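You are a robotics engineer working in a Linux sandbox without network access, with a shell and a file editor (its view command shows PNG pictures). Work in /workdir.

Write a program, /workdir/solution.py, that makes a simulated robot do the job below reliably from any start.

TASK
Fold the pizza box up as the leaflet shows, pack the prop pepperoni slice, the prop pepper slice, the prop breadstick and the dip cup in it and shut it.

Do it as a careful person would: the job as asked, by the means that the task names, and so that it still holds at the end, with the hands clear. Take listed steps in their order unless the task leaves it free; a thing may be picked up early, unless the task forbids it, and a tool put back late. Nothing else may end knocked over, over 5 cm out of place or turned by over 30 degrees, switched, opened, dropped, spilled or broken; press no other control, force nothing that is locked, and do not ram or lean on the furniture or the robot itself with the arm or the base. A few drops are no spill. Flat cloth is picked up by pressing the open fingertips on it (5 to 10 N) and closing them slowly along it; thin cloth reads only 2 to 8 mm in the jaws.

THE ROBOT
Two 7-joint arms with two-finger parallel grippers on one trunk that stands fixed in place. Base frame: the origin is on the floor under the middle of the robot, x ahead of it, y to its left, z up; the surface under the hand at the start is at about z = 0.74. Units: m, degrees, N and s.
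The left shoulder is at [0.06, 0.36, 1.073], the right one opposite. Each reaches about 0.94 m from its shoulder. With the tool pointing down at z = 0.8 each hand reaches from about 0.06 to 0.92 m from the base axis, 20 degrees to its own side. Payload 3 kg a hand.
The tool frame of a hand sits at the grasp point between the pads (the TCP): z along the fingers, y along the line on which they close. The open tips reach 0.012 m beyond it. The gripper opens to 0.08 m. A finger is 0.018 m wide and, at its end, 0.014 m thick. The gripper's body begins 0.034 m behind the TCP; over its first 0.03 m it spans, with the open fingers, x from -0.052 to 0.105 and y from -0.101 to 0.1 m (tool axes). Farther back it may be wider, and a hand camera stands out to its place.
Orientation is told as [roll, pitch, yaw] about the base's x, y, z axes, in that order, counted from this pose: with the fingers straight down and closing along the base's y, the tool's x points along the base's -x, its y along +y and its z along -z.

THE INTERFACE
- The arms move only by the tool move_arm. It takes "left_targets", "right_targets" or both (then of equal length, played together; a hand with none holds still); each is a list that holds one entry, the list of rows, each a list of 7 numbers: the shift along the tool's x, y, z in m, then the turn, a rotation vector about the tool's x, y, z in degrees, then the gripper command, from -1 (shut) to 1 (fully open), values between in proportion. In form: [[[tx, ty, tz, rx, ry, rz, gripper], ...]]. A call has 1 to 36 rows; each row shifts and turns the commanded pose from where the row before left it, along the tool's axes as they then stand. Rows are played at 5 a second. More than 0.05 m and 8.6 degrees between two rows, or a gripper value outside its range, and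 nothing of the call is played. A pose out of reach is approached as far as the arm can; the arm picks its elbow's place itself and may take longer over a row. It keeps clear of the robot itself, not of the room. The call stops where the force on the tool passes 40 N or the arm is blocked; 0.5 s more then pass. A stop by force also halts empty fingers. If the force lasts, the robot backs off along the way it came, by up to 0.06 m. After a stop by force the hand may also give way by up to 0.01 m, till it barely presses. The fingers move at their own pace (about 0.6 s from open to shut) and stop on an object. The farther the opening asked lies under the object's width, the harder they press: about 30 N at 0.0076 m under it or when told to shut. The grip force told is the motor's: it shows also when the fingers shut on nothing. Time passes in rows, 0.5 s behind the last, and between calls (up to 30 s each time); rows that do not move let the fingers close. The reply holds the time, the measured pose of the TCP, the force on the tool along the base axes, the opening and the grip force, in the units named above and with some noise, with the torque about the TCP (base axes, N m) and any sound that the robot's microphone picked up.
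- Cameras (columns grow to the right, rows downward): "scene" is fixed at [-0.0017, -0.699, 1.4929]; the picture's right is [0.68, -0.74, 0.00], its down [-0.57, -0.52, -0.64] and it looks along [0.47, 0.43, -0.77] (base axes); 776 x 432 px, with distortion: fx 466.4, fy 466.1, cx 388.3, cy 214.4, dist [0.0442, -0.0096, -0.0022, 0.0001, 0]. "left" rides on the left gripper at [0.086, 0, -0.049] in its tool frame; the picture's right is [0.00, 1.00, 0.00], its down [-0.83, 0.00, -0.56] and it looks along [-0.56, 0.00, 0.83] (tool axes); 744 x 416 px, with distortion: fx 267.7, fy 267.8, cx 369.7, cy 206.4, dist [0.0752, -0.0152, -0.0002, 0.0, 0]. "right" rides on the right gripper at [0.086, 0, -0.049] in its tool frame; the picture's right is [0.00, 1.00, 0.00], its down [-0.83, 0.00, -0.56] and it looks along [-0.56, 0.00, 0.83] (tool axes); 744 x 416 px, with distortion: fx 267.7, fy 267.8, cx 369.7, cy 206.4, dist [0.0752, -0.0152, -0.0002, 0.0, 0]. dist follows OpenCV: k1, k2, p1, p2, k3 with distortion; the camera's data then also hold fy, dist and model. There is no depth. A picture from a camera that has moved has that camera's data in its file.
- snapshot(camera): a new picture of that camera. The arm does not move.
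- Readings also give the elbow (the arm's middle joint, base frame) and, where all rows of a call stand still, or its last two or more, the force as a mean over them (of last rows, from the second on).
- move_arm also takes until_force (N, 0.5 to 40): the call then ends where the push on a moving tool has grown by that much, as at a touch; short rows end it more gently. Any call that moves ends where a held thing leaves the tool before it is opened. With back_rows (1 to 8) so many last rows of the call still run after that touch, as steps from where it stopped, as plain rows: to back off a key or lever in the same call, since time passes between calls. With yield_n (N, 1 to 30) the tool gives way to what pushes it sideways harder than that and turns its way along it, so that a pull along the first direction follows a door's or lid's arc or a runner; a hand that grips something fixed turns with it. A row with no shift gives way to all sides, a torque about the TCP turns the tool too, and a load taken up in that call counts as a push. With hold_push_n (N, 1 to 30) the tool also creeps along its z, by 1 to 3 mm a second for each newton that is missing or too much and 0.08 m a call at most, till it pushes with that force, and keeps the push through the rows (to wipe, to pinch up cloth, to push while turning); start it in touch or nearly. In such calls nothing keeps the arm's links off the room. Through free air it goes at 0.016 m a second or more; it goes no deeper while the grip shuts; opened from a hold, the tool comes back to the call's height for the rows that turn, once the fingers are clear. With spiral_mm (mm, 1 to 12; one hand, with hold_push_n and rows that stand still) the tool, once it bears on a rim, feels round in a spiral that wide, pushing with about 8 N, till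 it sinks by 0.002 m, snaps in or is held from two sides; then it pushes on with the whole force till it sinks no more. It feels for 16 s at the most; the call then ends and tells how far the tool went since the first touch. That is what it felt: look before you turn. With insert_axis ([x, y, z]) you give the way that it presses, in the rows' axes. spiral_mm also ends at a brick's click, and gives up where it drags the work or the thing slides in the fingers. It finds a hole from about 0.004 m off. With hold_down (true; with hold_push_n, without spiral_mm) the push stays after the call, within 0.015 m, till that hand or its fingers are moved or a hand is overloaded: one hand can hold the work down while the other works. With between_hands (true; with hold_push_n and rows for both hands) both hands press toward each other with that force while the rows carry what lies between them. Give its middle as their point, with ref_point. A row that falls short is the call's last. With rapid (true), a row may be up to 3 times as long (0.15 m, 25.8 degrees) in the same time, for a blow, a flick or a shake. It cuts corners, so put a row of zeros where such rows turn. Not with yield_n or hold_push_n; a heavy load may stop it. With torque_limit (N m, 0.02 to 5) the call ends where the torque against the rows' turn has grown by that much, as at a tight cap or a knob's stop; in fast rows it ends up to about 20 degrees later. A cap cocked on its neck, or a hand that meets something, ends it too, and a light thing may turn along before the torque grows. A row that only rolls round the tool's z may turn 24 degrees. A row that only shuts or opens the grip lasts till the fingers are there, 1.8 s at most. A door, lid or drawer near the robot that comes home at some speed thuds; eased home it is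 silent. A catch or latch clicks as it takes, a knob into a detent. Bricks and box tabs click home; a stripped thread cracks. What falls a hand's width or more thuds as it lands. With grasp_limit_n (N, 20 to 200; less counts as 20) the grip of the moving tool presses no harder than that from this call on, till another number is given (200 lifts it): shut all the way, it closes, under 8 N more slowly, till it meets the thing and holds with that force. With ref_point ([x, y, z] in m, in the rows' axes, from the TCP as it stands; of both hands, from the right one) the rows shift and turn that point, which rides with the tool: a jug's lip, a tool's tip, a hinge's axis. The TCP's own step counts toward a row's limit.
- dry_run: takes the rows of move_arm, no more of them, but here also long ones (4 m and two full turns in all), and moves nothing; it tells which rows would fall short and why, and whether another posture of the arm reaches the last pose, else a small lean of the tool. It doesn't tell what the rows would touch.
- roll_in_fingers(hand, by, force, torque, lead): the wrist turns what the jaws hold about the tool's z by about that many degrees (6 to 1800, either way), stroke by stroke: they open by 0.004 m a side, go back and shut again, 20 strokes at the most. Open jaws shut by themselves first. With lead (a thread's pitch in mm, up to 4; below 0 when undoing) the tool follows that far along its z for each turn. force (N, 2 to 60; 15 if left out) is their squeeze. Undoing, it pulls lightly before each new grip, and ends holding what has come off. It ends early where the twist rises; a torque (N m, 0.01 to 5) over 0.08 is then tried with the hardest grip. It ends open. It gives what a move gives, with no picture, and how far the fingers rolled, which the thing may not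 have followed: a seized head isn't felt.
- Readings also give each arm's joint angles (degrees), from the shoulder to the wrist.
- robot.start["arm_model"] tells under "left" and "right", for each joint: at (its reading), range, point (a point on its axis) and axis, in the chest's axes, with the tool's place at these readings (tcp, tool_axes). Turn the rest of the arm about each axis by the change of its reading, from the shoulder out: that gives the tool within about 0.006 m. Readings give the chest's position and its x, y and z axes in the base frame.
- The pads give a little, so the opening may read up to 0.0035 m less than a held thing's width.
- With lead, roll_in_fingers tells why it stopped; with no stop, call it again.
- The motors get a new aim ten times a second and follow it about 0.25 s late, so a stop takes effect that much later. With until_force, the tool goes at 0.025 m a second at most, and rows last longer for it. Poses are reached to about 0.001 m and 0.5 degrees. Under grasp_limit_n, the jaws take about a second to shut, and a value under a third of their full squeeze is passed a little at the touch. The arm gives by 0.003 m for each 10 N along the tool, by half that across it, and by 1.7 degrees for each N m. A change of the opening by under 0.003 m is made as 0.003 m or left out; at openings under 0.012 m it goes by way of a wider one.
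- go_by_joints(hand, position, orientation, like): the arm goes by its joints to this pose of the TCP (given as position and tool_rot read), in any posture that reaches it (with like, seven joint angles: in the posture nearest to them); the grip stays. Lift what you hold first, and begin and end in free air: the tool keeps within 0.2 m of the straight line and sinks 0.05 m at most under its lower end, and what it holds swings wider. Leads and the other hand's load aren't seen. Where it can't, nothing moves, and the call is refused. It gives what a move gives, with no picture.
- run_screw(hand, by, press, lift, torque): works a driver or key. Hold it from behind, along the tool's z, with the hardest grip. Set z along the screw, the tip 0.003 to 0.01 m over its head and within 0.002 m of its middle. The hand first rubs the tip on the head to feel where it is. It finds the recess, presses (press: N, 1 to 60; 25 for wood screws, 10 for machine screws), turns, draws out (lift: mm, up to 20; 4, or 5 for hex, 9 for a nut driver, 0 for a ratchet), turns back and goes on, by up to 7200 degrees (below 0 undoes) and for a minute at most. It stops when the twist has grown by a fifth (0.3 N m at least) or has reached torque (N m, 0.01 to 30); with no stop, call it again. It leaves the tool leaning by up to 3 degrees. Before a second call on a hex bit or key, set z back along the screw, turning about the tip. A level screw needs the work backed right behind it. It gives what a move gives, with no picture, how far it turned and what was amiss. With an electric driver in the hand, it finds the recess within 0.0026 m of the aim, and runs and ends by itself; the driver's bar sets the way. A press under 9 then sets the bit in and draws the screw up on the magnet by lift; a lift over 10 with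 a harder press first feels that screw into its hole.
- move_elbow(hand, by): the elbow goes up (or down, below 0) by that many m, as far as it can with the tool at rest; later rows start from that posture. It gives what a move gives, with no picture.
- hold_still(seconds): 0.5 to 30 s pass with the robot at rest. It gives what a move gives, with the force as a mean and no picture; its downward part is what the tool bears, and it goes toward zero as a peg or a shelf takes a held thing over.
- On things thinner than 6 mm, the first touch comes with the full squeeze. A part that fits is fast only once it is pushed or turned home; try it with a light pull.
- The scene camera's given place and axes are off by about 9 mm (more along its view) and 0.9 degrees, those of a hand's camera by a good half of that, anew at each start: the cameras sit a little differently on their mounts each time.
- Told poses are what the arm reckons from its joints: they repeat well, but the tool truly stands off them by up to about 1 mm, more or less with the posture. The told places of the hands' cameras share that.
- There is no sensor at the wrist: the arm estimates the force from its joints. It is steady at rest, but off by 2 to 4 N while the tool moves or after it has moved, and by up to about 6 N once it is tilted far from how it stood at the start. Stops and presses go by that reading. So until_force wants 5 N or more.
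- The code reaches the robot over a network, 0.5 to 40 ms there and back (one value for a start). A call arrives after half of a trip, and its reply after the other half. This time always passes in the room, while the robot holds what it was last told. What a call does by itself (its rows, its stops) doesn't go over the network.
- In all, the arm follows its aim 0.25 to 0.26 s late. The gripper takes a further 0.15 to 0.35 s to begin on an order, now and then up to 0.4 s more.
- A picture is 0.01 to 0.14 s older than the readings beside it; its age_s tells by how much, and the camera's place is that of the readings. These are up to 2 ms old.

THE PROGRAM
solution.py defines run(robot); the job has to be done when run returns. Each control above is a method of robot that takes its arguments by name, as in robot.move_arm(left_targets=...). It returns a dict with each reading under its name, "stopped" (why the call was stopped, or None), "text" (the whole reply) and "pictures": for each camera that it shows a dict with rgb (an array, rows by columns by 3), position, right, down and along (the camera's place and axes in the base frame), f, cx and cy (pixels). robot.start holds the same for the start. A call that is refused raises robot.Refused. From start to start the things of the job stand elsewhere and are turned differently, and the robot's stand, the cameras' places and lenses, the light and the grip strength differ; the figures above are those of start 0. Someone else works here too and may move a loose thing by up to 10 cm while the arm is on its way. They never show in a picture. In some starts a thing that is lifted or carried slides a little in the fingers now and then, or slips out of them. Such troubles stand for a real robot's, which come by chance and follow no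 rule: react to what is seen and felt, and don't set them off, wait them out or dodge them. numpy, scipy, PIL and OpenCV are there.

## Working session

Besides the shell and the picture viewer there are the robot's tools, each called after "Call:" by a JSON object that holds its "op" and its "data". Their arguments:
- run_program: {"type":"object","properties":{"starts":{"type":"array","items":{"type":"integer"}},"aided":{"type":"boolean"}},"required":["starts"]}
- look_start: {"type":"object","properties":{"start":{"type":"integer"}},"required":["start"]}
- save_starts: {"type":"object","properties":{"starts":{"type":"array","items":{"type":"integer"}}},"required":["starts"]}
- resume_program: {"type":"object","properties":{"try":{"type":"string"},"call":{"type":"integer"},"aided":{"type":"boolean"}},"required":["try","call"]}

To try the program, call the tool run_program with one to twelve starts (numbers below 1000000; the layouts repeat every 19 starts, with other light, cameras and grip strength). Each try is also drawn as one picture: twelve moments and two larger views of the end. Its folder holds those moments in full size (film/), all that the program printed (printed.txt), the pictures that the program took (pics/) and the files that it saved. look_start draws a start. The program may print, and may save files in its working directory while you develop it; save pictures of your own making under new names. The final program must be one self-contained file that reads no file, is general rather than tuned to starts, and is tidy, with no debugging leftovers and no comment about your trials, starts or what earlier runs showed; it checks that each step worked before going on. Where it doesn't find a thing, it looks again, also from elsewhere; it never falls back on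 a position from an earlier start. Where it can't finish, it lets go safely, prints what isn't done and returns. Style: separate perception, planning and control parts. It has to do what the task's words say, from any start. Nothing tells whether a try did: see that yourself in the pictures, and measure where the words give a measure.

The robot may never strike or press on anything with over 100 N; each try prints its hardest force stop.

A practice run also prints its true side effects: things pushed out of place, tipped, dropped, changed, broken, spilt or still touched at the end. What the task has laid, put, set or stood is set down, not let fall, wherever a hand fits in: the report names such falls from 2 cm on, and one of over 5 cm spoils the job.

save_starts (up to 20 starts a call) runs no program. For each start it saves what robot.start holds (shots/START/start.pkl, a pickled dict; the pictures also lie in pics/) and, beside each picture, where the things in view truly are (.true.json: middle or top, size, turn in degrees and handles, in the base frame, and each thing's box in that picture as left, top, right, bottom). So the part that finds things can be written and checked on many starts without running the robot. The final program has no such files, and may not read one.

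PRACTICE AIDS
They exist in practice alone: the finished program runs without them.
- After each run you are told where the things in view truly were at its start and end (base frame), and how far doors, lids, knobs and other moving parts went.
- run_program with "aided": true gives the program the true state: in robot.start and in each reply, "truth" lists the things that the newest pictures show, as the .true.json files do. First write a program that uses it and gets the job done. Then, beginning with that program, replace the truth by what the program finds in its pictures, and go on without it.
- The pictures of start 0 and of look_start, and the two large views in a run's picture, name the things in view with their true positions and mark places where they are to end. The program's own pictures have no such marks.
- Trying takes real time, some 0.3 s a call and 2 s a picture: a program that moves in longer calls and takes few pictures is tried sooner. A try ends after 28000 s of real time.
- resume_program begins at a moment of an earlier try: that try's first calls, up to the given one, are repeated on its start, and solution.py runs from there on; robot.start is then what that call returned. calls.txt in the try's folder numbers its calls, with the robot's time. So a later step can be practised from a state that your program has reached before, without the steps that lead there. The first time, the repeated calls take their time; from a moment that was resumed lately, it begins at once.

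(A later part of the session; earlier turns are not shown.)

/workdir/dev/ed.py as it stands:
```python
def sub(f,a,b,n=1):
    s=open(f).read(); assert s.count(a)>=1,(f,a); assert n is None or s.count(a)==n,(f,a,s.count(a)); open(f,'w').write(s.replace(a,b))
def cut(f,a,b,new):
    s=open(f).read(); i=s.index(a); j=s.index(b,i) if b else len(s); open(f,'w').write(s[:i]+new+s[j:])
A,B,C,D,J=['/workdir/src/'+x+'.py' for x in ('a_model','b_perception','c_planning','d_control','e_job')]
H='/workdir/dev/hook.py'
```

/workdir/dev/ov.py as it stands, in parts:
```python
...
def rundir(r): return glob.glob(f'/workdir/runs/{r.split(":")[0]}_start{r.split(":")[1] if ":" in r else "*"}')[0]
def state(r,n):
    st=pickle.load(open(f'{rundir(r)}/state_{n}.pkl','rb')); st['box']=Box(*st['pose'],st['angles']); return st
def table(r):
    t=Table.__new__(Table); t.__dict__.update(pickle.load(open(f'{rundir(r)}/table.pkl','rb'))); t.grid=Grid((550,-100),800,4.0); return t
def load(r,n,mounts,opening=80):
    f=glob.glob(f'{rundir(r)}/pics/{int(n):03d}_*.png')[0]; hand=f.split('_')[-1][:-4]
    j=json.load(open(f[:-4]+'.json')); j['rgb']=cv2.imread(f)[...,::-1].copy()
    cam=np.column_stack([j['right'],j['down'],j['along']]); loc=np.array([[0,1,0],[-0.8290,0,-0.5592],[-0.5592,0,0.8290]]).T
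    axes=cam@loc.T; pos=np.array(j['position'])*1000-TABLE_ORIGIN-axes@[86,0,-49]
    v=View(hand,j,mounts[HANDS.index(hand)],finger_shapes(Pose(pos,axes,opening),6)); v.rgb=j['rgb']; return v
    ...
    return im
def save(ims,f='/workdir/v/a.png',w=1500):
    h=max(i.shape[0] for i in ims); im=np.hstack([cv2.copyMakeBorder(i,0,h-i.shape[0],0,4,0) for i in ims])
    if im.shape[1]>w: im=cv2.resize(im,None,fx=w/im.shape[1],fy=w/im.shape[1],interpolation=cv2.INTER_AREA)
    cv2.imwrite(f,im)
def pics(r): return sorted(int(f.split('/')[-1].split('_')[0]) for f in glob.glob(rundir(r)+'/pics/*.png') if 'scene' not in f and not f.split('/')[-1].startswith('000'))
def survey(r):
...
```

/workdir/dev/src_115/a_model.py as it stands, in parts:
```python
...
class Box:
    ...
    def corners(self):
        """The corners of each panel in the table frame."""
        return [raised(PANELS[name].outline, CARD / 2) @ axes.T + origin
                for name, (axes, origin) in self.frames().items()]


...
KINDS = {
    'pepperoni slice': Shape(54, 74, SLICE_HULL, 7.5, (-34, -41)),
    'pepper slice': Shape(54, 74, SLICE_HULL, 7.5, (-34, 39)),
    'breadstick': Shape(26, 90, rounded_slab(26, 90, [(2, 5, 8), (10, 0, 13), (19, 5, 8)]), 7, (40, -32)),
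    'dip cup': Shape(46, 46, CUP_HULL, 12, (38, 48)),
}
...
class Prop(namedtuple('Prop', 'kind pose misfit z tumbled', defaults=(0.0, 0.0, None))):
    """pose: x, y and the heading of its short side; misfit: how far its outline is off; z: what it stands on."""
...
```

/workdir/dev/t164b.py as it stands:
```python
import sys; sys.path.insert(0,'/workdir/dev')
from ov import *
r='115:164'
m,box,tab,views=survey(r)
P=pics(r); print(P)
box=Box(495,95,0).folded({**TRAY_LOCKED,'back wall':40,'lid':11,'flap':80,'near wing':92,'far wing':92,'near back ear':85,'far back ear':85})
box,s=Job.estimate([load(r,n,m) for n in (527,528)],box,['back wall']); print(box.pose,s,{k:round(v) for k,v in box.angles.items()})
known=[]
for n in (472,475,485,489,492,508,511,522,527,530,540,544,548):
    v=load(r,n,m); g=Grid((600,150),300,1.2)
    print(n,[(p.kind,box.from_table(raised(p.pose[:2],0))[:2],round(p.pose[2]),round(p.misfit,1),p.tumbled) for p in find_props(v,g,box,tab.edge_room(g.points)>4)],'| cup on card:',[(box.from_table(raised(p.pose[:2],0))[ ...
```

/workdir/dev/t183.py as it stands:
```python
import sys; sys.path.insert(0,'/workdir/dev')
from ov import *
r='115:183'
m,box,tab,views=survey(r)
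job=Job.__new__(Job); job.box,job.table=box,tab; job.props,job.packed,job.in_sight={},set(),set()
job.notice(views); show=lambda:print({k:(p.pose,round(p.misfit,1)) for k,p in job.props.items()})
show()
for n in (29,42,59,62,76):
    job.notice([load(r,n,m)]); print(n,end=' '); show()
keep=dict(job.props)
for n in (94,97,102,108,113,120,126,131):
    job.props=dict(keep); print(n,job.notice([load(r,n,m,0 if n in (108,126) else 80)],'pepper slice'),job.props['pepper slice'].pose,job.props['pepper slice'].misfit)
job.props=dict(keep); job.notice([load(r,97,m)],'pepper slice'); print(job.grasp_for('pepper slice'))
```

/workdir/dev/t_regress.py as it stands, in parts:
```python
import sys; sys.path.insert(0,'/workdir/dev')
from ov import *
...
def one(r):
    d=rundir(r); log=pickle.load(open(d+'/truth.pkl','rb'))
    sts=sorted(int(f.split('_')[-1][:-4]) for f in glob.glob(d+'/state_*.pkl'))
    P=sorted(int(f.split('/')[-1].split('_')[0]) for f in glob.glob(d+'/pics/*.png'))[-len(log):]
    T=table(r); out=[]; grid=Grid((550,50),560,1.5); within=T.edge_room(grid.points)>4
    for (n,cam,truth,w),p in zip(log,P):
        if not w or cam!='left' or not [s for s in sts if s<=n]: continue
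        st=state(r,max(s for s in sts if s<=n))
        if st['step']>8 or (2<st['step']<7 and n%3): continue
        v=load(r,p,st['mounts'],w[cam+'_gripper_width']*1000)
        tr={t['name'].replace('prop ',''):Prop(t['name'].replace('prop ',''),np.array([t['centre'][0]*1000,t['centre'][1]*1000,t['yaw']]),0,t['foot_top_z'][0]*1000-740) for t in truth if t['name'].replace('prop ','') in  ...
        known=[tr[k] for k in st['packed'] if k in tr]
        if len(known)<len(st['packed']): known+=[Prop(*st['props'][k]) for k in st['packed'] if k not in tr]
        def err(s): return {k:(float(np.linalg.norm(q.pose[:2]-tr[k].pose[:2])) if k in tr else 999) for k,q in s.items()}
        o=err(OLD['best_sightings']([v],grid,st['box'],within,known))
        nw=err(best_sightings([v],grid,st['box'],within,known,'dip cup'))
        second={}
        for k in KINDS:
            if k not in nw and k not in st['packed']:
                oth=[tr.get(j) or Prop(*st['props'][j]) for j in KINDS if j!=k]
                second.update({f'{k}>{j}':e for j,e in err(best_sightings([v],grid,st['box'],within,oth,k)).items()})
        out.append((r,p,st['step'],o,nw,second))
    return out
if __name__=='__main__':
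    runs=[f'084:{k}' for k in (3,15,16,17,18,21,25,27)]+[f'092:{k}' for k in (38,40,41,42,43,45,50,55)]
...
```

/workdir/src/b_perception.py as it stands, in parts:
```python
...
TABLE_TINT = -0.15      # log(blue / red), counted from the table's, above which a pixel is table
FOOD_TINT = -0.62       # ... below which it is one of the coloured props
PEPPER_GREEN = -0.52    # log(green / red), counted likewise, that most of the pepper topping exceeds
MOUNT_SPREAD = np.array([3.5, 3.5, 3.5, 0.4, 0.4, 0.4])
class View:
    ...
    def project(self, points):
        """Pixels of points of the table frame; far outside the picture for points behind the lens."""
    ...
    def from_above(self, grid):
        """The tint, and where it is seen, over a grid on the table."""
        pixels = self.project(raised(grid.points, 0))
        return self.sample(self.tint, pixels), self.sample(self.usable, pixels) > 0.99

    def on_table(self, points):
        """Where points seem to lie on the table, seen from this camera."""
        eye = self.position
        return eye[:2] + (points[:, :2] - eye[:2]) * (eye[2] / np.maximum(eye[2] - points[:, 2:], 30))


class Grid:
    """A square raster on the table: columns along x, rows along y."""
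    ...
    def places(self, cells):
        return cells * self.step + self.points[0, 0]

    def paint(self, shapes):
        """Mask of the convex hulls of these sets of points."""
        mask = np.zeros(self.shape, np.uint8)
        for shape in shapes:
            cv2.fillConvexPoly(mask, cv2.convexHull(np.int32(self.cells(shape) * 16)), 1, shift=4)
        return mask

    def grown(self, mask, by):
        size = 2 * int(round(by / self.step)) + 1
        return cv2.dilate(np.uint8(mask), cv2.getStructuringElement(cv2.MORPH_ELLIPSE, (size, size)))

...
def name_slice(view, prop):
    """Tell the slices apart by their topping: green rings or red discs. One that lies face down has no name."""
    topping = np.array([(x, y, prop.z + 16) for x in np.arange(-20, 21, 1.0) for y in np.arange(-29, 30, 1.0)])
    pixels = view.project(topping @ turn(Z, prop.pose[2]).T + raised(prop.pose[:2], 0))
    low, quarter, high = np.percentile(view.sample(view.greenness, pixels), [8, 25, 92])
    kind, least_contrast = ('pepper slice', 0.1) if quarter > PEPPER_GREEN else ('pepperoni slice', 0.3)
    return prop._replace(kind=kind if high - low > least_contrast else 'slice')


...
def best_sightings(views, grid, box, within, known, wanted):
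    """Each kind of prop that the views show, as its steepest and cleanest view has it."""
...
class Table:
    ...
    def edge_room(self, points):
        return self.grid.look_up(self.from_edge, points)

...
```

```bash
cd /workdir && sed -n '/^def fit_prop/,/^def name_slice/p;/^def find_props/,/^def filled_share/p' src/b_perception.py && cat > dev/t_regress3.py <<'E'
import sys; sys.path.insert(0,'/workdir/dev')
from ov import *
tiles=[]
for r,pic,second in (('084:15',800,None),('084:15',832,'dip cup'),('084:27',966,None),('092:45',767,None),('092:38',872,'dip cup'),('092:43',254,'pepper slice')):
    d=rundir(r); log=pickle.load(open(d+'/truth.pkl','rb'))
    sts=sorted(int(f.split('_')[-1][:-4]) for f in glob.glob(d+'/state_*.pkl'))
    P=sorted(int(f.split('/')[-1].split('_')[0]) for f in glob.glob(d+'/pics/*.png'))[-len(log):]
    n,cam,truth,w=log[P.index(pic)]; st=state(r,max(s for s in sts if s<=n)); T=table(r)
    grid=Grid((550,50),560,1.5); within=T.edge_room(grid.points)>4
    v=load(r,pic,st['mounts'],w[cam+'_gripper_width']*1000)
    tr={t['name'].replace('prop ',''):Prop(t['name'].replace('prop ',''),np.array([t['centre'][0]*1000,t['centre'][1]*1000,t['yaw']]),0,t['foot_top_z'][0]*1000-740) for t in truth if t['name'].replace('prop ','') in KINDS}
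    known=[tr.get(k) or Prop(*st['props'][k]) for k in (st['packed'] if not second else [j for j in KINDS if j!=second])]
    s=best_sightings([v],grid,st['box'],within,known,'dip cup')
    print(r,pic,st['packed'],{k:(q.pose,round(q.misfit,1),q.z) for k,q in s.items()},{k:(q.pose,q.z) for k,q in tr.items()})
    im=v.rgb[...,::-1].copy()
    for q,c in [(q,(0,0,255)) for q in s.values()]+[(q,(255,0,0)) for q in known]:
        cv2.polylines(im,[cv2.convexHull(np.int32(v.project(q.hull)))],True,c,1)
    tiles.append(im)
cv2.imwrite('/workdir/v/a.png',np.vstack([np.hstack(tiles[i:i+2]) for i in (0,2,4)]))
E
python dev/t_regress3.py
```

```text
def fit_prop(view, outline, is_cut, prop):
    """Lay the outline of a prop over one seen from above. Where that is cut off, the prop may reach beyond it."""
    extents = outline @ BEARINGS
    extent, is_whole = extents.max(0), ~is_cut[extents.argmax(0)]

    def misfit(guess):
        swell = guess[3]
        gaps = (view.on_table(prop._replace(pose=guess[:3]).hull) @ BEARINGS).max(0) + swell - extent
        return np.append(np.where(is_whole, gaps, np.minimum(gaps, 0)), 5 * swell)

    middle, _, angle = cv2.minAreaRect(np.float32(outline))
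    best = min((least_squares(misfit, [*middle, angle + extra, 0], max_nfev=20)
                for extra in range(0, 360 if prop.tumbled else 180, 90)), key=lambda fit: fit.cost)
    error = np.sqrt(np.sum(best.fun ** 2) / is_whole.sum()) if is_whole.mean() > 0.4 else np.inf
    return prop._replace(pose=best.x[:3], misfit=error)


def name_slice(view, prop):
def find_props(view, grid, box, within, known=()):
    """The props that a view shows on a grid, inside the mask within. They may touch known ones, which are left out."""
    tint, usable = view.from_above(grid)
    food = usable & within & (tint < FOOD_TINT)
    card = grid.paint([view.on_table(c) for c in box.corners()])
    near_card = grid.grown(card, 6) > 0
    pale = usable & within & (tint < TABLE_TINT) & ~near_card
    taken = grid.grown(grid.paint([view.on_table(prop.hull) for prop in known]), 7)
    props = []
    for kinds, mask, left_out in ((('pepper slice', 'breadstick'), food, taken > 0),
                                  (('dip cup',), pale, grid.grown(food, 5) > 0)):
        mask = cv2.morphologyEx(np.uint8(mask & ~left_out), cv2.MORPH_OPEN, np.ones((5, 5), np.uint8))
        for contour in cv2.findContours(mask, cv2.RETR_EXTERNAL, cv2.CHAIN_APPROX_NONE)[0]:
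            if not 700 < cv2.contourArea(contour) * grid.step ** 2 < 12000:
                continue
            outline = grid.places(contour[:, 0])
            blob = grid.paint([outline])
            ring = grid.grown(blob, 8) > grid.grown(blob, 4)
            if not usable[ring].all() or np.mean((within & ((tint > TABLE_TINT) | near_card | left_out))[ring]) < 0.6:
                continue
            on_card = card[blob > 0].mean() > 0.6
            options = [Prop(kind, None, z=CARD * on_card) for kind in kinds]
            if 'dip cup' in kinds and np.mean(tint[ring] > TABLE_TINT) > 0.8:
                options += [Prop('dip cup', None, tumbled=way) for way in TUMBLED_CUP]
            is_cut = grid.look_up(grid.grown(left_out, 4), outline) > 0
            prop = min((fit_prop(view, outline, is_cut, option) for option in options),
                       key=lambda fit: fit.misfit + 0.5 * bool(fit.tumbled))
            if prop.misfit < (4 if on_card else 2.5):
                props.append(name_slice(view, prop) if 'slice' in prop.kind else prop)
    return props


def find_cup_on_card(view, box, is_missed):
    """The cup, in a list, where a steep enough view shows it on or beside the white card.

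    It shows by the dark ring on its lid. One that is missed may lie upside down, and show by its bright round bottom.
    """
    grid = Grid(box.to_table(BLANK_MIDDLE), 320, 1.0)
    pixels = view.project(raised(grid.points, CUP_TOP + CARD))
    red = view.sample(view.red, pixels) * view.sample(view.usable, pixels)
    rings, discs = [], []
    for way in BEARINGS.T[::8]:
        inner, ring, outer = (cv2.warpAffine(red, np.column_stack([np.eye(2), -radius * way]), grid.shape)
                              for radius in (CUP_RING - 3.5, CUP_RING, CUP_RING + 2.5))
        rings.append((np.minimum(inner, outer) - ring) / (inner + 20))
        discs.append((inner - np.maximum(ring, outer)) / (inner + 20))
    card, bottom = grid.paint(box.corners()), grid.paint(box.corners()[:1])
    bare_bottom = 1 - grid.grown((bottom == 0) | (view.sample(view.tint, pixels) < FOOD_TINT), 14)
    steep = np.linalg.norm(grid.points - view.position[:2], axis=2) < 1.5 * (view.position[2] - CUP_TOP)
    for contrasts, area, least, tumbled in ((rings, grid.grown(card, 40), 0.04, None),
                                            (discs, bare_bottom * is_missed, 0.08, 'on its lid')):
        _, contrast, _, cell = cv2.minMaxLoc(np.sort(contrasts, 0)[3] * area * steep)
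        if contrast > least:
            return [Prop('dip cup', np.append(grid.places(np.array(cell)), 0), 2.5, CARD * card[cell[::-1]], tumbled)]
    return []


def filled_share(view, prop):
084:15 800 set() {'breadstick': (array([382.1, 130.4, 177.8]), np.float64(3.6), np.float64(2.8))} {'pepperoni slice': (array([ 456.,   53., -178.]), 3.0), 'pepper slice': (array([451., 134.,   2.]), 3.0), 'breadstick': (array([486., 295.,  -6.]), 0.0), 'dip cup': (array([662., 162.,  42.]), 0.0)}
084:15 832 {'pepperoni slice'} {'breadstick': (array([413.8, -17.1, 108.7]), np.float64(3.2), np.float64(2.8))} {'pepperoni slice': (array([ 456.,   53., -178.]), 3.0), 'pepper slice': (array([451., 134.,   2.]), 3.0), 'breadstick': (array([527.,  68.,   2.]), 3.0), 'dip cup': (array([662., 162.,  42.]), 0.0)}
084:27 966 {'pepperoni slice', 'dip cup', 'pepper slice', 'breadstick'} {'pepperoni slice': (array([451.3,  22.8, 187.5]), np.float64(2.2), np.float64(2.8))} {'pepperoni slice': (array([ 457.,   50., -179.]), 3.0), 'pepper slice': (array([456., 130.,   1.]), 3.0), 'breadstick': (array([530.,  61.,   1.]), 3.0), 'dip cup': (array([526., 139., -43.]), 3.0)}
092:45 767 {'pepperoni slice'} {'breadstick': (array([465. , 267.7,  82.3]), np.float64(0.6), np.float64(0.0)), 'pepper slice': (array([455.1, 113.4, 187. ]), np.float64(3.9), np.float64(2.8))} {'pepperoni slice': (array([ 455.,   50., -177.]), 3.0), 'pepper slice': (array([ 449.,  131., -177.]), 3.0), 'breadstick': (array([464., 268.,  82.]), 0.0), 'dip cup': (array([ 711.,  286., -162.]), 0.0)}
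092:38 872 {'pepperoni slice'} {'breadstick': (array([416.1, -19. , 108.8]), np.float64(3.3), np.float64(2.8))} {'pepperoni slice': (array([ 455.,   51., -178.]), 3.0), 'pepper slice': (array([454., 131.,   1.]), 3.0), 'breadstick': (array([ 531.,   60., -178.]), 3.0), 'dip cup': (array([257.,  69., -59.]), 0.0)}
092:43 254 set() {'pepper slice': (array([784.4,  93.1, 180.1]), np.float64(0.8), np.float64(0.0))} {'pepperoni slice': (array([673., 170.,   5.]), 0.0), 'pepper slice': (array([774.,  91., 178.]), 0.0), 'breadstick': (array([794., 206.,   2.]), 0.0), 'dip cup': (array([687.,  46.,  55.]), 0.0)}
```

View /workdir/v/a.png

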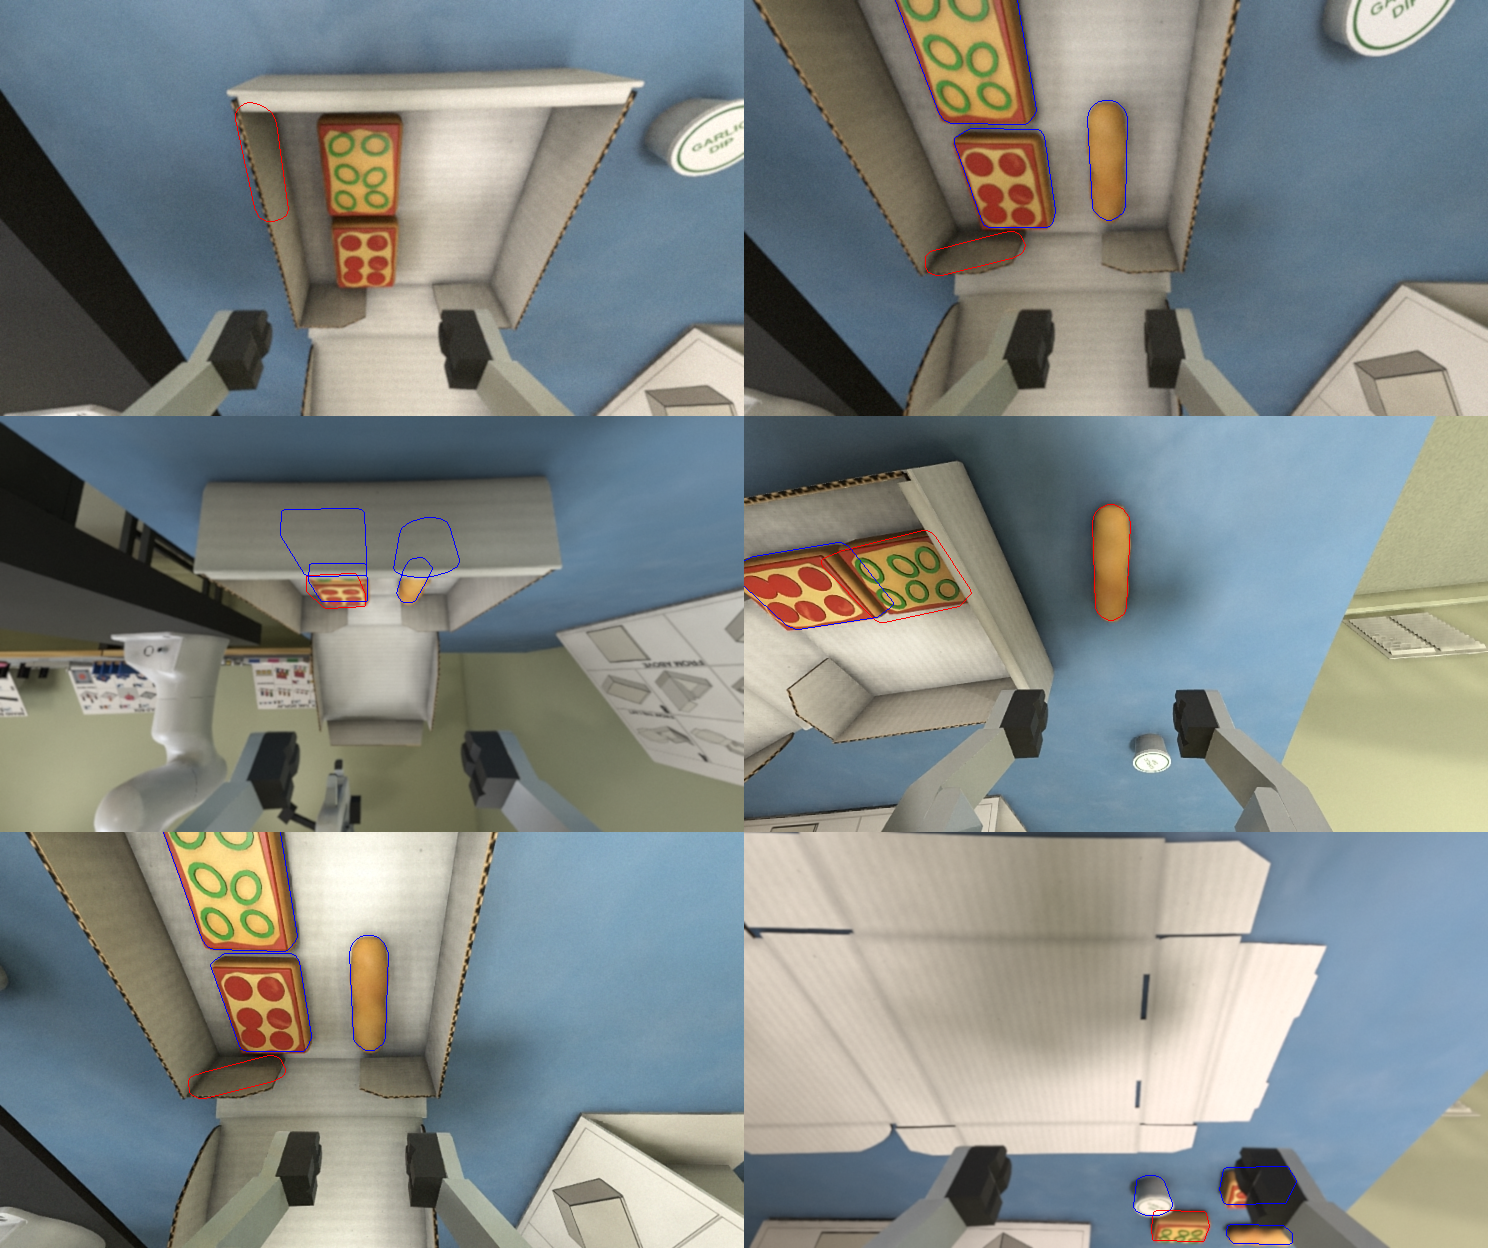

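```bash
cd /workdir && cat > dev/t_tint.py <<'E'
import sys; sys.path.insert(0,'/workdir/dev')
from ov import *
from multiprocessing import Pool
cv2.setNumThreads(1)
def one(r):
    d=rundir(r); log=pickle.load(open(d+'/truth.pkl','rb'))
    sts=sorted(int(f.split('_')[-1][:-4]) for f in glob.glob(d+'/state_*.pkl'))
    P=sorted(int(f.split('/')[-1].split('_')[0]) for f in glob.glob(d+'/pics/*.png'))[-len(log):]
    T=table(r); out=[]; grid=Grid((550,50),450,1.5); within=T.edge_room(grid.points)>4
    for (n,cam,truth,w),p in zip(log,P):
        if not w or cam!='left' or not [s for s in sts if s<=n]: continue
        st=state(r,max(s for s in sts if s<=n))
        if st['step']>7 or (st['step']<7 and n%3): continue
        v=load(r,p,st['mounts'],w[cam+'_gripper_width']*1000)
        tr=[(t['name'],np.array(t['centre'][:2])*1000) for t in truth if t['name'].startswith('prop')]
        tint,usable=v.from_above(grid); food=usable&within&(tint<FOOD_TINT)
        mask=cv2.morphologyEx(np.uint8(food),cv2.MORPH_OPEN,np.ones((5,5),np.uint8))
        k,lab,stats,cent=cv2.connectedComponentsWithStats(mask)
        card=grid.grown(grid.paint([v.on_table(c) for c in st['box'].corners()]),6)
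        for i in range(1,k):
            a=stats[i,4]*2.25
            if 700<a<12000:
                c=grid.places(cent[i]); near=min(((np.linalg.norm(c-x),nm) for nm,x in tr),default=(999,''))
                out.append((r,p,near[1] if near[0]<45 else 'none',card[lab==i].mean()>0.6,a,np.median(tint[lab==i])))
    return out
if __name__=='__main__':
    runs=[f'084:{k}' for k in (3,15,16,17,18,20,21,25,27,28,29,33)]+[f'092:{k}' for k in (38,40,41,42,43,45,49,50,51,54,55,56)]
    R=sum(Pool(2).map(one,runs),[]); pickle.dump(R,open('/tmp/tint.pkl','wb'))
    for nm in ('prop pepperoni slice','prop pepper slice','prop breadstick','none'):
        for oc in (False,True):
            t=np.array([x[5] for x in R if x[2]==nm and x[3]==oc])
            if len(t): print(nm,oc,len(t),np.round(np.percentile(t,[0,2,10,50,90,98,100]),2).tolist())
    print([(x[0],x[1],x[2],x[3],round(float(x[5]),2)) for x in R if x[2]!='none' and x[5]>-1.05][:30])
E
time python dev/t_tint.py
```

```text
prop pepperoni slice False 243 [-1.51, -1.46, -1.39, -1.22, -1.12, -1.07, -0.85]
prop pepperoni slice True 227 [-1.4, -1.36, -1.29, -1.16, -1.03, -0.97, -0.93]
prop pepper slice False 281 [-1.33, -1.3, -1.26, -1.11, -0.98, -0.89, -0.84]
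prop pepper slice True 30 [-1.29, -1.29, -1.26, -1.07, -0.94, -0.87, -0.85]
prop breadstick False 361 [-1.41, -1.38, -1.32, -1.12, -0.98, -0.91, -0.86]
prop breadstick True 118 [-1.36, -1.33, -1.31, -1.22, -1.08, -0.95, -0.93]
none False 60 [-1.27, -1.21, -0.68, -0.66, -0.64, -0.63, -0.63]
none True 42 [-1.29, -1.28, -1.23, -0.65, -0.63, -0.63, -0.63]
[('084:3', 156, 'prop pepper slice', np.False_, -0.97), ('084:3', 201, 'prop pepper slice', np.False_, -1.02), ('084:3', 255, 'prop pepper slice', np.False_, -0.99), ('084:3', 412, 'prop pepper slice', np.False_, -0.97), ('084:3', 502, 'prop pepper slice', np.False_, -0.99), ('084:3', 574, 'prop pepper slice', np.False_, -0.96), ('084:3', 725, 'prop pepper slice', np.False_, -0.89), ('084:3', 751, 'prop pepper slice', np.False_, -0.93), ('084:15', 846, 'prop breadstick', np.True_, -0.94), ('084:16', 304, 'prop breadstick', np.False_, -1.02), ('084:16', 348, 'prop breadstick', np.False_, -1.03), ('084:16', 548, 'prop pepperoni slice', np.False_, -0.99), ('084:16', 758, 'prop pepper slice', np.False_, -1.05), ('084:16', 940, 'prop pepperoni slice', np.True_, -0.99), ('084:16', 948, 'prop pepper slice', np.False_, -1.03), ('084:16', 952, 'prop pepper slice', np.False_, -0.98), ('084:16', 977, 'prop pepperoni slice', np.True_, -0.97), ('084:16', 977, 'prop breadstick', np.False_, -0.99), ('084:16', 1012, 'prop pepperoni slice', np.True_, -1.01), ('084:16', 1043, 'prop pepperoni slice', np.True_, -0.98), ('084:16', 1043, 'prop breadstick', np.True_, -1.03), ('084:16', 1049, 'prop pepper slice', np.True_, -0.85), ('084:16', 1075, 'prop pepperoni slice', np.True_, -1.0), ('084:17', 95, 'prop breadstick', np.False_, -0.89), ('084:17', 158, 'prop breadstick', np.False_, -0.91), ('084:17', 323, 'prop breadstick', np.False_, -1.0), ('084:17',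 330, 'prop breadstick', np.False_, -0.94), ('084:17', 468, 'prop breadstick', np.False_, -1.01), ('084:17', 699, 'prop pepper slice', np.False_, -1.0), ('084:17', 699, 'prop breadstick', np.False_, -0.96)]
real	0m18.367s
user	0m27.985s
sys	0m6.192s
```

```bash
cd /workdir && python - <<'E'
import sys; sys.path.insert(0,'/workdir/dev')
from ed import *
sub(B,'''FOOD_TINT = -0.62       # ... below which it is one of the coloured props
''','''FOOD_TINT = -0.62       # ... below which it may be one of the coloured props
SHADE_TINT = -0.76      # ... below which it is not just card in the shade
''')
sub(B,'''            on_card = card[blob > 0].mean() > 0.6
''','''            if 'dip cup' not in kinds and np.median(tint[blob > 0]) > SHADE_TINT:
                continue
            on_card = card[blob > 0].mean() > 0.6
''')
E
python dev/t_regress3.py | cut -c1-200; python dev/t183.py | tail -11 | head -8; python dev/lint.py; sed -i 's/find_cup_on_card(v,box)/find_cup_on_card(v,box,True)/' dev/t164b.py; python dev/t164b.py | tail -4; cat dev/t_disc.py
```

```text
084:15 800 set() {} {'pepperoni slice': (array([ 456.,   53., -178.]), 3.0), 'pepper slice': (array([451., 134.,   2.]), 3.0), 'breadstick': (array([486., 295.,  -6.]), 0.0), 'dip cup': (array([662., 
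084:15 832 {'pepperoni slice'} {} {'pepperoni slice': (array([ 456.,   53., -178.]), 3.0), 'pepper slice': (array([451., 134.,   2.]), 3.0), 'breadstick': (array([527.,  68.,   2.]), 3.0), 'dip cup': 
084:27 966 {'pepper slice', 'dip cup', 'pepperoni slice', 'breadstick'} {'pepperoni slice': (array([451.3,  22.8, 187.5]), np.float64(2.2), np.float64(2.8))} {'pepperoni slice': (array([ 457.,   50., 
092:45 767 {'pepperoni slice'} {'breadstick': (array([465. , 267.7,  82.3]), np.float64(0.6), np.float64(0.0)), 'pepper slice': (array([455.1, 113.4, 187. ]), np.float64(3.9), np.float64(2.8))} {'pepp
092:38 872 {'pepperoni slice'} {} {'pepperoni slice': (array([ 455.,   51., -178.]), 3.0), 'pepper slice': (array([454., 131.,   1.]), 3.0), 'breadstick': (array([ 531.,   60., -178.]), 3.0), 'dip cup
092:43 254 set() {'pepper slice': (array([784.4,  93.1, 180.1]), np.float64(0.8), np.float64(0.0))} {'pepperoni slice': (array([673., 170.,   5.]), 0.0), 'pepper slice': (array([774.,  91., 178.]), 0.
94 True [687.9  51.   69.6] 0.6492144514884917
97 True [686.9  50.6  69.4] 0.6581004498525461
102 False [689.9  -9.6 106.1] 0.6080081113135728
108 False [689.9  -9.6 106.1] 0.6080081113135728
113 True [686.8  48.   69.4] 0.4971301822468611
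120 False [689.9  -9.6 106.1] 0.6080081113135728
126 True [688.7  46.7  69.7] 0.569053981505555
131 True [686.2  46.6  69.6] 1.0115899028599988
unused def run
undefined set()
530 [('breadstick', array([302.6,  -7.8]), 165, np.float64(0.6), None)] | cup on card: []
540 [('breadstick', array([53.9, -7.5]), 3, np.float64(0.8), None)] | cup on card: []
544 [('breadstick', array([53.7, -5.9]), 3, np.float64(0.9), None), ('dip cup', array([160.4, 160.6]), 91, np.float64(0.6), None)] | cup on card: []
548 [('dip cup', array([160.9, 160.2]), 179, np.float64(0.4), None)] | cup on card: []
import sys; sys.path.insert(0,'/workdir/dev')
from ov import *
from multiprocessing import Pool
cv2.setNumThreads(1)
def one(r):
    d=rundir(r); log=pickle.load(open(d+'/truth.pkl','rb')); rr=r
    sts=sorted(int(f.split('_')[-1][:-4]) for f in glob.glob(rundir(rr)+'/state_*.pkl'))
    pics=sorted(int(f.split('/')[-1].split('_')[0]) for f in glob.glob(d+'/pics/*.png'))[-len(log):]
    out=[]; cup=np.zeros(3)
    for (n,cam,truth,w),p in zip(log,pics):
        for t in truth:
            if t['name']=='dip cup': cup=np.array(t['centre'])*1000-TABLE_ORIGIN
        if not w: continue
        st=state(rr,max([s for s in sts if s<=n+3] or sts[:1]))
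        if (1<st['step']<7 and n%3): continue
        v=load(r,p,st['mounts'],w[cam+'_gripper_width']*1000); G['STAT'].clear()
        find_cup_on_card(v,st['box']); S=G['STAT']
        out.append((r,p,cam,st['step'],int(v.position[2]),st['box'].holds(Prop('dip cup',cup)),*[(round(c,3),np.linalg.norm(q-cup[:2])<9) for c,q in S]))
    return out
runs=[f'084:{k}' for k in (3,15,16,17,18,20,21,25,27,28,29,33)]
R=sum(Pool(7).map(one,runs),[])
print(len(R))
for x in R:
    if x[0]=='084:18' and x[1]>915: print(x[4],x[7][0],int(x[7][1]),end='; ')
for k in (7,): print('false',sorted([(x[k][0],*x[:5]) for x in R if not x[k][1]])[-16:])
print('upright in box',[(x[4],x[6][0],x[7][0]) for x in R if x[5] and x[0]!='084:18' and x[2]=='left' and x[6][1]])
```

```bash
cd /workdir && ls dev/p_*.py; cat dev/build.py; cat $(ls -t dev/p_*.py | head -2); cat dev/hook.py 2>/dev/null || grep -n "^H" dev/ed.py
```

```text
dev/p_data.py
dev/p_dry.py
dev/p_far.py
dev/p_far2.py
dev/p_firm.py
dev/p_k.py
dev/p_lock.py
dev/p_probe.py
dev/p_repinch.py
dev/p_snap.py
dev/p_t.py
dev/p_tumble.py
#!/usr/bin/env python
"""build.py final | build.py dev [stop=N] [resume=RUN:N] [patch=file]"""
import sys,glob,pickle,zlib,base64,os
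src=''.join(open(f).read() for f in sorted(glob.glob('/workdir/src/*.py')))
if sys.argv[1]=='dev':
    o=dict(a.split('=') for a in sys.argv[2:])
    hook=open('/workdir/dev/hook.py').read(); res='None'
    if 'resume' in o:
        r,*k,n=o['resume'].split(':'); d=glob.glob(f'/workdir/runs/{r}_start{k[0] if k else "*"}')[0]
        st=pickle.load(open(f'{d}/state_{n}.pkl','rb')); st['table']=pickle.load(open(f'{d}/table.pkl','rb'))
        res=repr(base64.b64encode(zlib.compress(pickle.dumps(st))).decode()); print(os.path.basename(d),n,'step',st['step'])
    hook=hook.replace("pickle.load(open(RESUME,'rb'))","pickle.loads(__import__('zlib').decompress(__import__('base64').b64decode(RESUME)))")
    src+=hook+f"STOP={o.get('stop',99)}\nTRIES={o.get('tries',99)}\nFULL={o.get('full',1)}\n"+(open('/workdir/dev/'+o['patch']).read() if 'patch' in o else '')+f"\nRESUME={res}\n"
compile(src,'solution.py','exec'); open('/workdir/solution.py','w').write(src); print(src.count('\n'),'lines')
import re
def PATCH(job,spy):
    def truth(kind):
        for t in spy.r.dry_run(left_targets=[[[0.]*7]]).get('truth',[]):
            if t['name'].endswith(kind): return np.array([*(np.array(t['centre'])*1000-TABLE_ORIGIN),t.get('yaw',0)])
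    def scan():
        for yaw,lean in ((0,0),(-20,28),(-190,-28),(-190,-44)):
            at=job.arms.command['left']; axes=hand_axes(yaw)@turn(Y,lean)
            if axes[0,2]<-0.01: axes=hand_axes(yaw)@turn(Y,-lean)
            ps=[Pose(np.array([600,300,200.]),hand_axes(yaw/2),None),Pose(np.array([700,300,150.]),axes,None)]+[Pose(np.array([x,250,30.]),axes,None) for x in range(820,990,5)]
            rows=[]
            for q in ps:
                rows.append([float(x) for x in (*(at.axes.T@(q.position-at.position)/1000),*Rotation.from_matrix(at.axes.T@q.axes).as_rotvec(degrees=True),1)]); at=q
            t=spy.r.dry_run(left_targets=[rows])['text']; bad=sorted({int(x) for x in re.findall(r'[rR]ow (\d+)',t)})
            print('reach',yaw,lean,bad[:2],round(stretch('left',ps[bad[0]-1]),1) if bad else t[:200])
    def far(bearing,D):
        return SHOULDERS['left'][:2]+np.sqrt(D*D-315**2)*heading(bearing)[:2]
    def test():
        done=set()
        job.look()
        for kind,bearing,D,yaw in [c for c in (('breadstick',-9,900,-9),('breadstick',-9,915,-9),('breadstick',-9,925,5)) for _ in (0,1)]:
          if (kind,D) in done: continue
          try:
            goal=job.props[kind].put_at(far(bearing,D),yaw,0.0)
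            gg=plan_grasp(goal,job.box,job.others(kind),job.table)
            if gg is not None:
                sk=wrap(hand_yaw('left',gg.pose.axes)-90-yaw,180); print('skew',round(sk))
                tw=turn(Z,-sk); c=raised(goal.pose[:2],0); print(stretch('left',gg.pose))
            if gg is None: print(kind,'no grasp'); continue
            g=job.approach(kind); here=job.props[kind].pose[:2]
            if not g.upright: job.park(kind,g); job.look(); g=job.approach(kind); here=job.props[kind].pose[:2]
            p=job.props[kind]
            for a in (yaw,yaw+180):
                st=p.put_at(here,a,0.0)
                if can_take('left',carried_to(g,p,st)._replace(opening=OPEN),job.table) and abs(hand_yaw('left',carried_to(g,p,st).axes)-hand_yaw('left',g.pose.axes))<120: break
            job.move_prop(g,st,g.width+14); job.props[kind]=goal.put_at(here,yaw,0.0)
            g2=gg._replace(pose=shifted(gg.pose,raised(here-goal.pose[:2],0)))
            job.arms.move('left',[drawn_back(g2.pose)]*2)
            job.move_prop(g2,goal,g2.width+14); job.look(); print('set',truth(kind))
            print(kind,'put at',goal.pose,'true',truth(kind),'seen',job.props[kind].pose)
            g=job.approach(kind); p=job.props[kind]
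            print('  grasp lean',round(np.degrees(np.arccos(-g.pose.axes[2,2]))),'yaw',round(hand_yaw('left',g.pose.axes)),'w',g.width,'off',round(np.linalg.norm((g.pose.position+TIP*g.pose.axes[:,2])[:2]-p.pose[:2])),'stretch',round(stretch('left',g.pose)),'seen',p.pose)
            job.park(kind,g); goal=job.props[kind]; done.add((kind,D)); job.look(); print('  parked',goal.pose,'true',truth(kind)); g=job.approach(kind); job.move_prop(g,job.props[kind].put_at(here,job.props[kind].pose[2],0.0),g.width+14); job.look()
          except Setback as e: print(kind,'SETBACK',e,spy.trace[-1][:200]); job.hands.back_off(); job.look()
        raise Unfinished('end')
    job.lay_out=test
import re
def PATCH(job,spy):
    def truth(kind):
        for t in spy.r.dry_run(left_targets=[[[0.]*7]]).get('truth',[]):
            if t['name'].endswith(kind): return np.array([*(np.array(t['centre'])*1000-TABLE_ORIGIN),t.get('yaw',0)])
    def scan():
        for yaw,lean in ((0,0),(-20,28),(-190,-28),(-190,-44)):
            at=job.arms.command['left']; axes=hand_axes(yaw)@turn(Y,lean)
            if axes[0,2]<-0.01: axes=hand_axes(yaw)@turn(Y,-lean)
            ps=[Pose(np.array([600,300,200.]),hand_axes(yaw/2),None),Pose(np.array([700,300,150.]),axes,None)]+[Pose(np.array([x,250,30.]),axes,None) for x in range(820,990,5)]
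            rows=[]
            for q in ps:
                rows.append([float(x) for x in (*(at.axes.T@(q.position-at.position)/1000),*Rotation.from_matrix(at.axes.T@q.axes).as_rotvec(degrees=True),1)]); at=q
            t=spy.r.dry_run(left_targets=[rows])['text']; bad=sorted({int(x) for x in re.findall(r'[rR]ow (\d+)',t)})
            print('reach',yaw,lean,bad[:2],round(stretch('left',ps[bad[0]-1]),1) if bad else t[:200])
    def far(bearing,D):
        return SHOULDERS['left'][:2]+np.sqrt(D*D-315**2)*heading(bearing)[:2]
    def test():
        done=set()
        job.look()
        for kind,bearing,D,yaw in [c for c in (('pepperoni slice',-9,955,80),('pepper slice',-9,945,-5),('dip cup',-9,932,0),('breadstick',-9,958,70),('breadstick',-9,925,35)) for _ in (0,1)]:
          if (kind,D) in done: continue
          try:
            goal=job.props[kind].put_at(far(bearing,D),yaw,0.0)
            gg=plan_grasp(goal,job.box,job.others(kind),job.table)
            if gg is None: print(kind,'no grasp'); continue
            g=job.approach(kind); here=job.props[kind].pose[:2]
            if not g.upright: job.park(kind,g); job.look(); g=job.approach(kind); here=job.props[kind].pose[:2]
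            p=job.props[kind]
            for a in (yaw,yaw+180):
                st=p.put_at(here,a,0.0)
                if can_take('left',carried_to(g,p,st)._replace(opening=OPEN),job.table) and abs(hand_yaw('left',carried_to(g,p,st).axes)-hand_yaw('left',g.pose.axes))<120: break
            job.move_prop(g,st,g.width+14); job.props[kind]=goal.put_at(here,yaw,0.0)
            g2=gg._replace(pose=shifted(gg.pose,raised(here-goal.pose[:2],0)))
            job.arms.move('left',[drawn_back(g2.pose)]*2)
            job.move_prop(g2,goal,g2.width+14); job.look()
            print(kind,'put at',goal.pose,'true',truth(kind),'seen',job.props[kind].pose)
            g=job.approach(kind); p=job.props[kind]
            print('  grasp lean',round(np.degrees(np.arccos(-g.pose.axes[2,2]))),'yaw',round(hand_yaw('left',g.pose.axes)),'w',g.width,'off',round(np.linalg.norm((g.pose.position+TIP*g.pose.axes[:,2])[:2]-p.pose[:2])),'stretch',round(stretch('left',g.pose)),'seen',p.pose)
            job.park(kind,g); goal=job.props[kind]; done.add((kind,D)); job.look(); print('  parked',goal.pose,'true',truth(kind)); g=job.approach(kind); job.move_prop(g,job.props[kind].put_at(here,job.props[kind].pose[2],0.0),g.width+14); job.look()
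          except Setback as e: print(kind,'SETBACK',e,spy.trace[-1][:200]); job.hands.back_off(); job.look()
        raise Unfinished('end')
    job.lay_out=test


# ---- development hook ----
import pickle, time, traceback, os
np.set_printoptions(precision=1, suppress=True, linewidth=200)
TN={'left side':'far wall','right side':'near wall','left front ear':'far front ear','right front ear':'near front ear','left back ear':'far back ear','right back ear':'near back ear','front wall':'front wall','wall top':'wall top','inner wall':'inner wall','back wall':'back wall','lid':'lid','left lid wing':'far wing','right lid wing':'near wing','lid flap':'flap'}
AB=dict(zip(TN.values(),'FS NS FFE NFE FBE NBE Fr Top In Bk Lid FW NW Fl'.split()))
TP={'far wall':(91.5,0),'near wall':(-91.5,0),'front wall':(0,96.5),'back wall':(0,-96.5),'lid':(0,-147.5),'wall top':(0,147.7),'inner wall':(0,154.4),'flap':(0,-330),'far wing':(86.9,-239.5),'near wing':(-86.9,-239.5),
 'far back ear':(117.7,-93.2),'near back ear':(-117.7,-93.2),'far front ear':(117.7,93.2),'near front ear':(-117.7,93.2)}
class Spy:
    def __init__(s,r,n0=0):
        s.r=r; s.start=r.start; s.Refused=r.Refused; s.n=n0; s.th={}; s.ang=dict.fromkeys(CREASES,0.); s.log=[]; s.w={}; s.trace=[]; s.clock=0; s.told={}; s.aided='truth' in r.start
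    def __getattr__(s,name):
        f=getattr(s.r,name)
        def g(**kw):
            o=f(**kw); s.n+=1
            if name=='snapshot':
                for t in o.get('truth',[]):
                    s.th[t['name']]=t
                    if t['name'][10:] in TN and 'now' in t: s.ang[TN[t['name'][10:]]]=t['now']
                s.log.append((s.n,kw['camera'],o.get('truth'),dict(s.w)))
            else:
                s.clock=o.get('clock',s.clock); s.w={k:v for k,v in o.items() if k.startswith(('left_','right_'))}
                fr=[x for x in traceback.extract_stack()[:-1] if x.name not in ('touch','move','move_both','grip','wait','knead','<module>')][-1]
                n=s.n; ch=''
                if s.aided and FULL:
                    for t in s.r.dry_run(left_targets=[[[0.]*7]]).get('truth',[]):
                        k=TN.get(t['name'][10:])
                        if k and 'now' in t:
                            s.ang[k]=t['now']
                            if abs(t['now']-s.told.get(k,0))>1.5: s.told[k]=t['now']; ch+=f" {AB[k]}={t['now']:.0f}"
                        elif 'centre' in t and (t['name']=='pizza box' or not t['name'].startswith(('pizza','leaf'))):
                            c=np.array([*(np.array(t['centre'])*1000-TABLE_ORIGIN),t.get('yaw',0)]); k=t['name'].replace('prop ','')[:9]
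                            if np.abs(wrap(c-s.told.get(k,0*c))).max()>1.5: s.told[k]=c; ch+=f" {k}{np.int32(np.round(c))}"
                    s.n+=1
                s.trace.append(f"{n} {fr.name}:{fr.lineno} t={s.clock:.0f} "+' '.join(f"{h[0]} {np.array(o[h+'_position'])*1000-TABLE_ORIGIN} F{np.array(o[h+'_force'])} w{o[h+'_gripper_width']*1000:.1f}" for h in HANDS)+' J'+' '.join(str(np.int32(np.round(o[h+'_joint angles']))).replace('  ',' ').replace('  ',' ') for h in HANDS)+ch+' '+' | '.join(l for l in o['text'].split('\n') if l.strip() and not l.startswith(('left_','right_','clock','chest','right joints','left joints','stops so far')))[:200])
            return o
        return g
    def true_box(s):
        b0=Box(0,0,0,s.ang); fr=b0.frames(); a=[];b=[]
        for n,t in s.th.items():
            k=TN.get(n[10:])
            if n=='pizza box': a.append((0,0)); b.append(t['centre'][:2])
            elif k and 'pivot' in t: R,o=fr[PANELS[k].parent]; a.append((R@[*TP[k],1.4]+o)[:2]); b.append(t['pivot'][:2])
        if len(a)<3: return None
        a=np.array(a,float); b=np.array(b)*1000; a0=a-a.mean(0); b0=b-b.mean(0)
        y=np.degrees(np.arctan2((a0[:,0]*b0[:,1]-a0[:,1]*b0[:,0]).sum(),(a0*b0).sum()))
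        return Box(*(b.mean(0)-turn(Z,y)[:2,:2]@a.mean(0)),y,s.ang)
def note(line): open('looks.txt','a').write(line+'\n')
def run(robot):
    st=pickle.load(open(RESUME,'rb')) if RESUME else None
    spy=Spy(robot,st['n'] if st else 0); t0=time.time()
    if st: spy.start=spy.hold_still(seconds=0.5); spy.ang=st['ang']
    job=Job(spy); cur=[0]; shown={}; shares=[]
    if st:
        job.arms.mounts[:]=st['mounts']; job.box=Box(*st['pose'],st['angles']); job.table=Table.__new__(Table); job.table.__dict__.update(st['table']); job.table.grid=Grid((550,-100),800,4.0)
        job.hands.table=job.table; job.places=working_places(job.table); job.props={k:Prop(*p) for k,p in st['props'].items()}; job.packed=set(st['packed']); job.props.update({k:Prop(*p,CARD) for k,p in st['packed'].items()} if isinstance(st['packed'],dict) else {}); job.arms.clicks=st['clicks']
        shown.update(job.box.angles)
    def save():
        tb={k:(np.float16(v) if k.startswith('from') else v) for k,v in job.table.__dict__.items() if k!='grid'}
        if not os.path.exists('table.pkl'): pickle.dump(tb,open('table.pkl','wb'))
        pickle.dump(dict(n=spy.n,ang=spy.ang,mounts=job.arms.mounts,pose=job.box.pose,angles=job.box.angles,props={k:tuple(p) for k,p in job.props.items()},packed=set(job.packed),clicks=job.arms.clicks,step=cur[0]),open(f'state_{spy.n}.pkl','wb'))
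    def report(tag):
        tb=spy.true_box(); b=job.box
        ch=[c for c in CREASES if abs(b.angles[c]-shown.get(c,0))>8 or (tb and abs(b.angles[c]-tb.angles[c])>12)]; shown.update({c:b.angles[c] for c in ch})
        line=f"#{spy.n} t{spy.clock:.0f} {tag} q{shares[-1] if shares else 0:.2f} {b.pose}"+(f" err{b.pose-tb.pose} " if tb else ' ')+' '.join(f"{AB[c]}={b.angles[c]:.0f}"+(f"/{tb.angles[c]:.0f}" if tb else '') for c in ch)
        note(line)
        save()
    look,est=job.look,job.estimate
    def estimate(*a):
        r=est(*a); shares.append(r[1]); return r
    def look2(*c,**k):
        spy.th={}; look(*c,**k); report('')
    job.look,job.estimate=look2,estimate
    park=job.park
    def park2(kind,grasp):
        prop=job.props[kind]; park(kind,grasp); note(f'  park {kind[:9]} {prop.pose}->{job.props[kind].pose[:2]}'+('' if grasp.upright else f' {grasp.hand} lean w{grasp.width}'))
    job.park=park2
    bo=job.hands.back_off
    def bo2():
        note('   SETBACK '+spy.trace[-1][:400]); bo()
    job.hands.back_off=bo2
    ach=job.achieve
    job.achieve=lambda what,is_done,action,creases=(),tries=4: ach(what,is_done,action,creases,min(tries,TRIES) if creases else tries)
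    pi=job.put_in; job.put_in=lambda k: None if k in job.packed else pi(k)
    PATCH(job,spy)
    steps=job.steps()
    try:
        for i,(name,step) in enumerate(steps):
            if st and i<st['step']: continue
            cur[0]=i; step(); cur[0]=i+1
            if i<2: report(name[:4]+f' mounts {job.arms.mounts.ravel()}'*(i==1)+f' places {job.places[0][0]}'*(i==0))
            else: save()
            if i==STOP: break
        else: print('ALL DONE')
    except (Setback,Unfinished) as e:
        print('STOPPED',name,':',e); job.hands.back_off()
    except SystemExit: pass
    except Exception: print(traceback.format_exc()[-1200:])
    print(f'clicks {job.arms.clicks} cpu {time.process_time():.0f} real {time.time()-t0:.0f}s')
    open('trace.txt','w').write('\n'.join(spy.trace)); pickle.dump(spy.log,open('truth.pkl','wb'))
def PATCH(job,spy): pass
```

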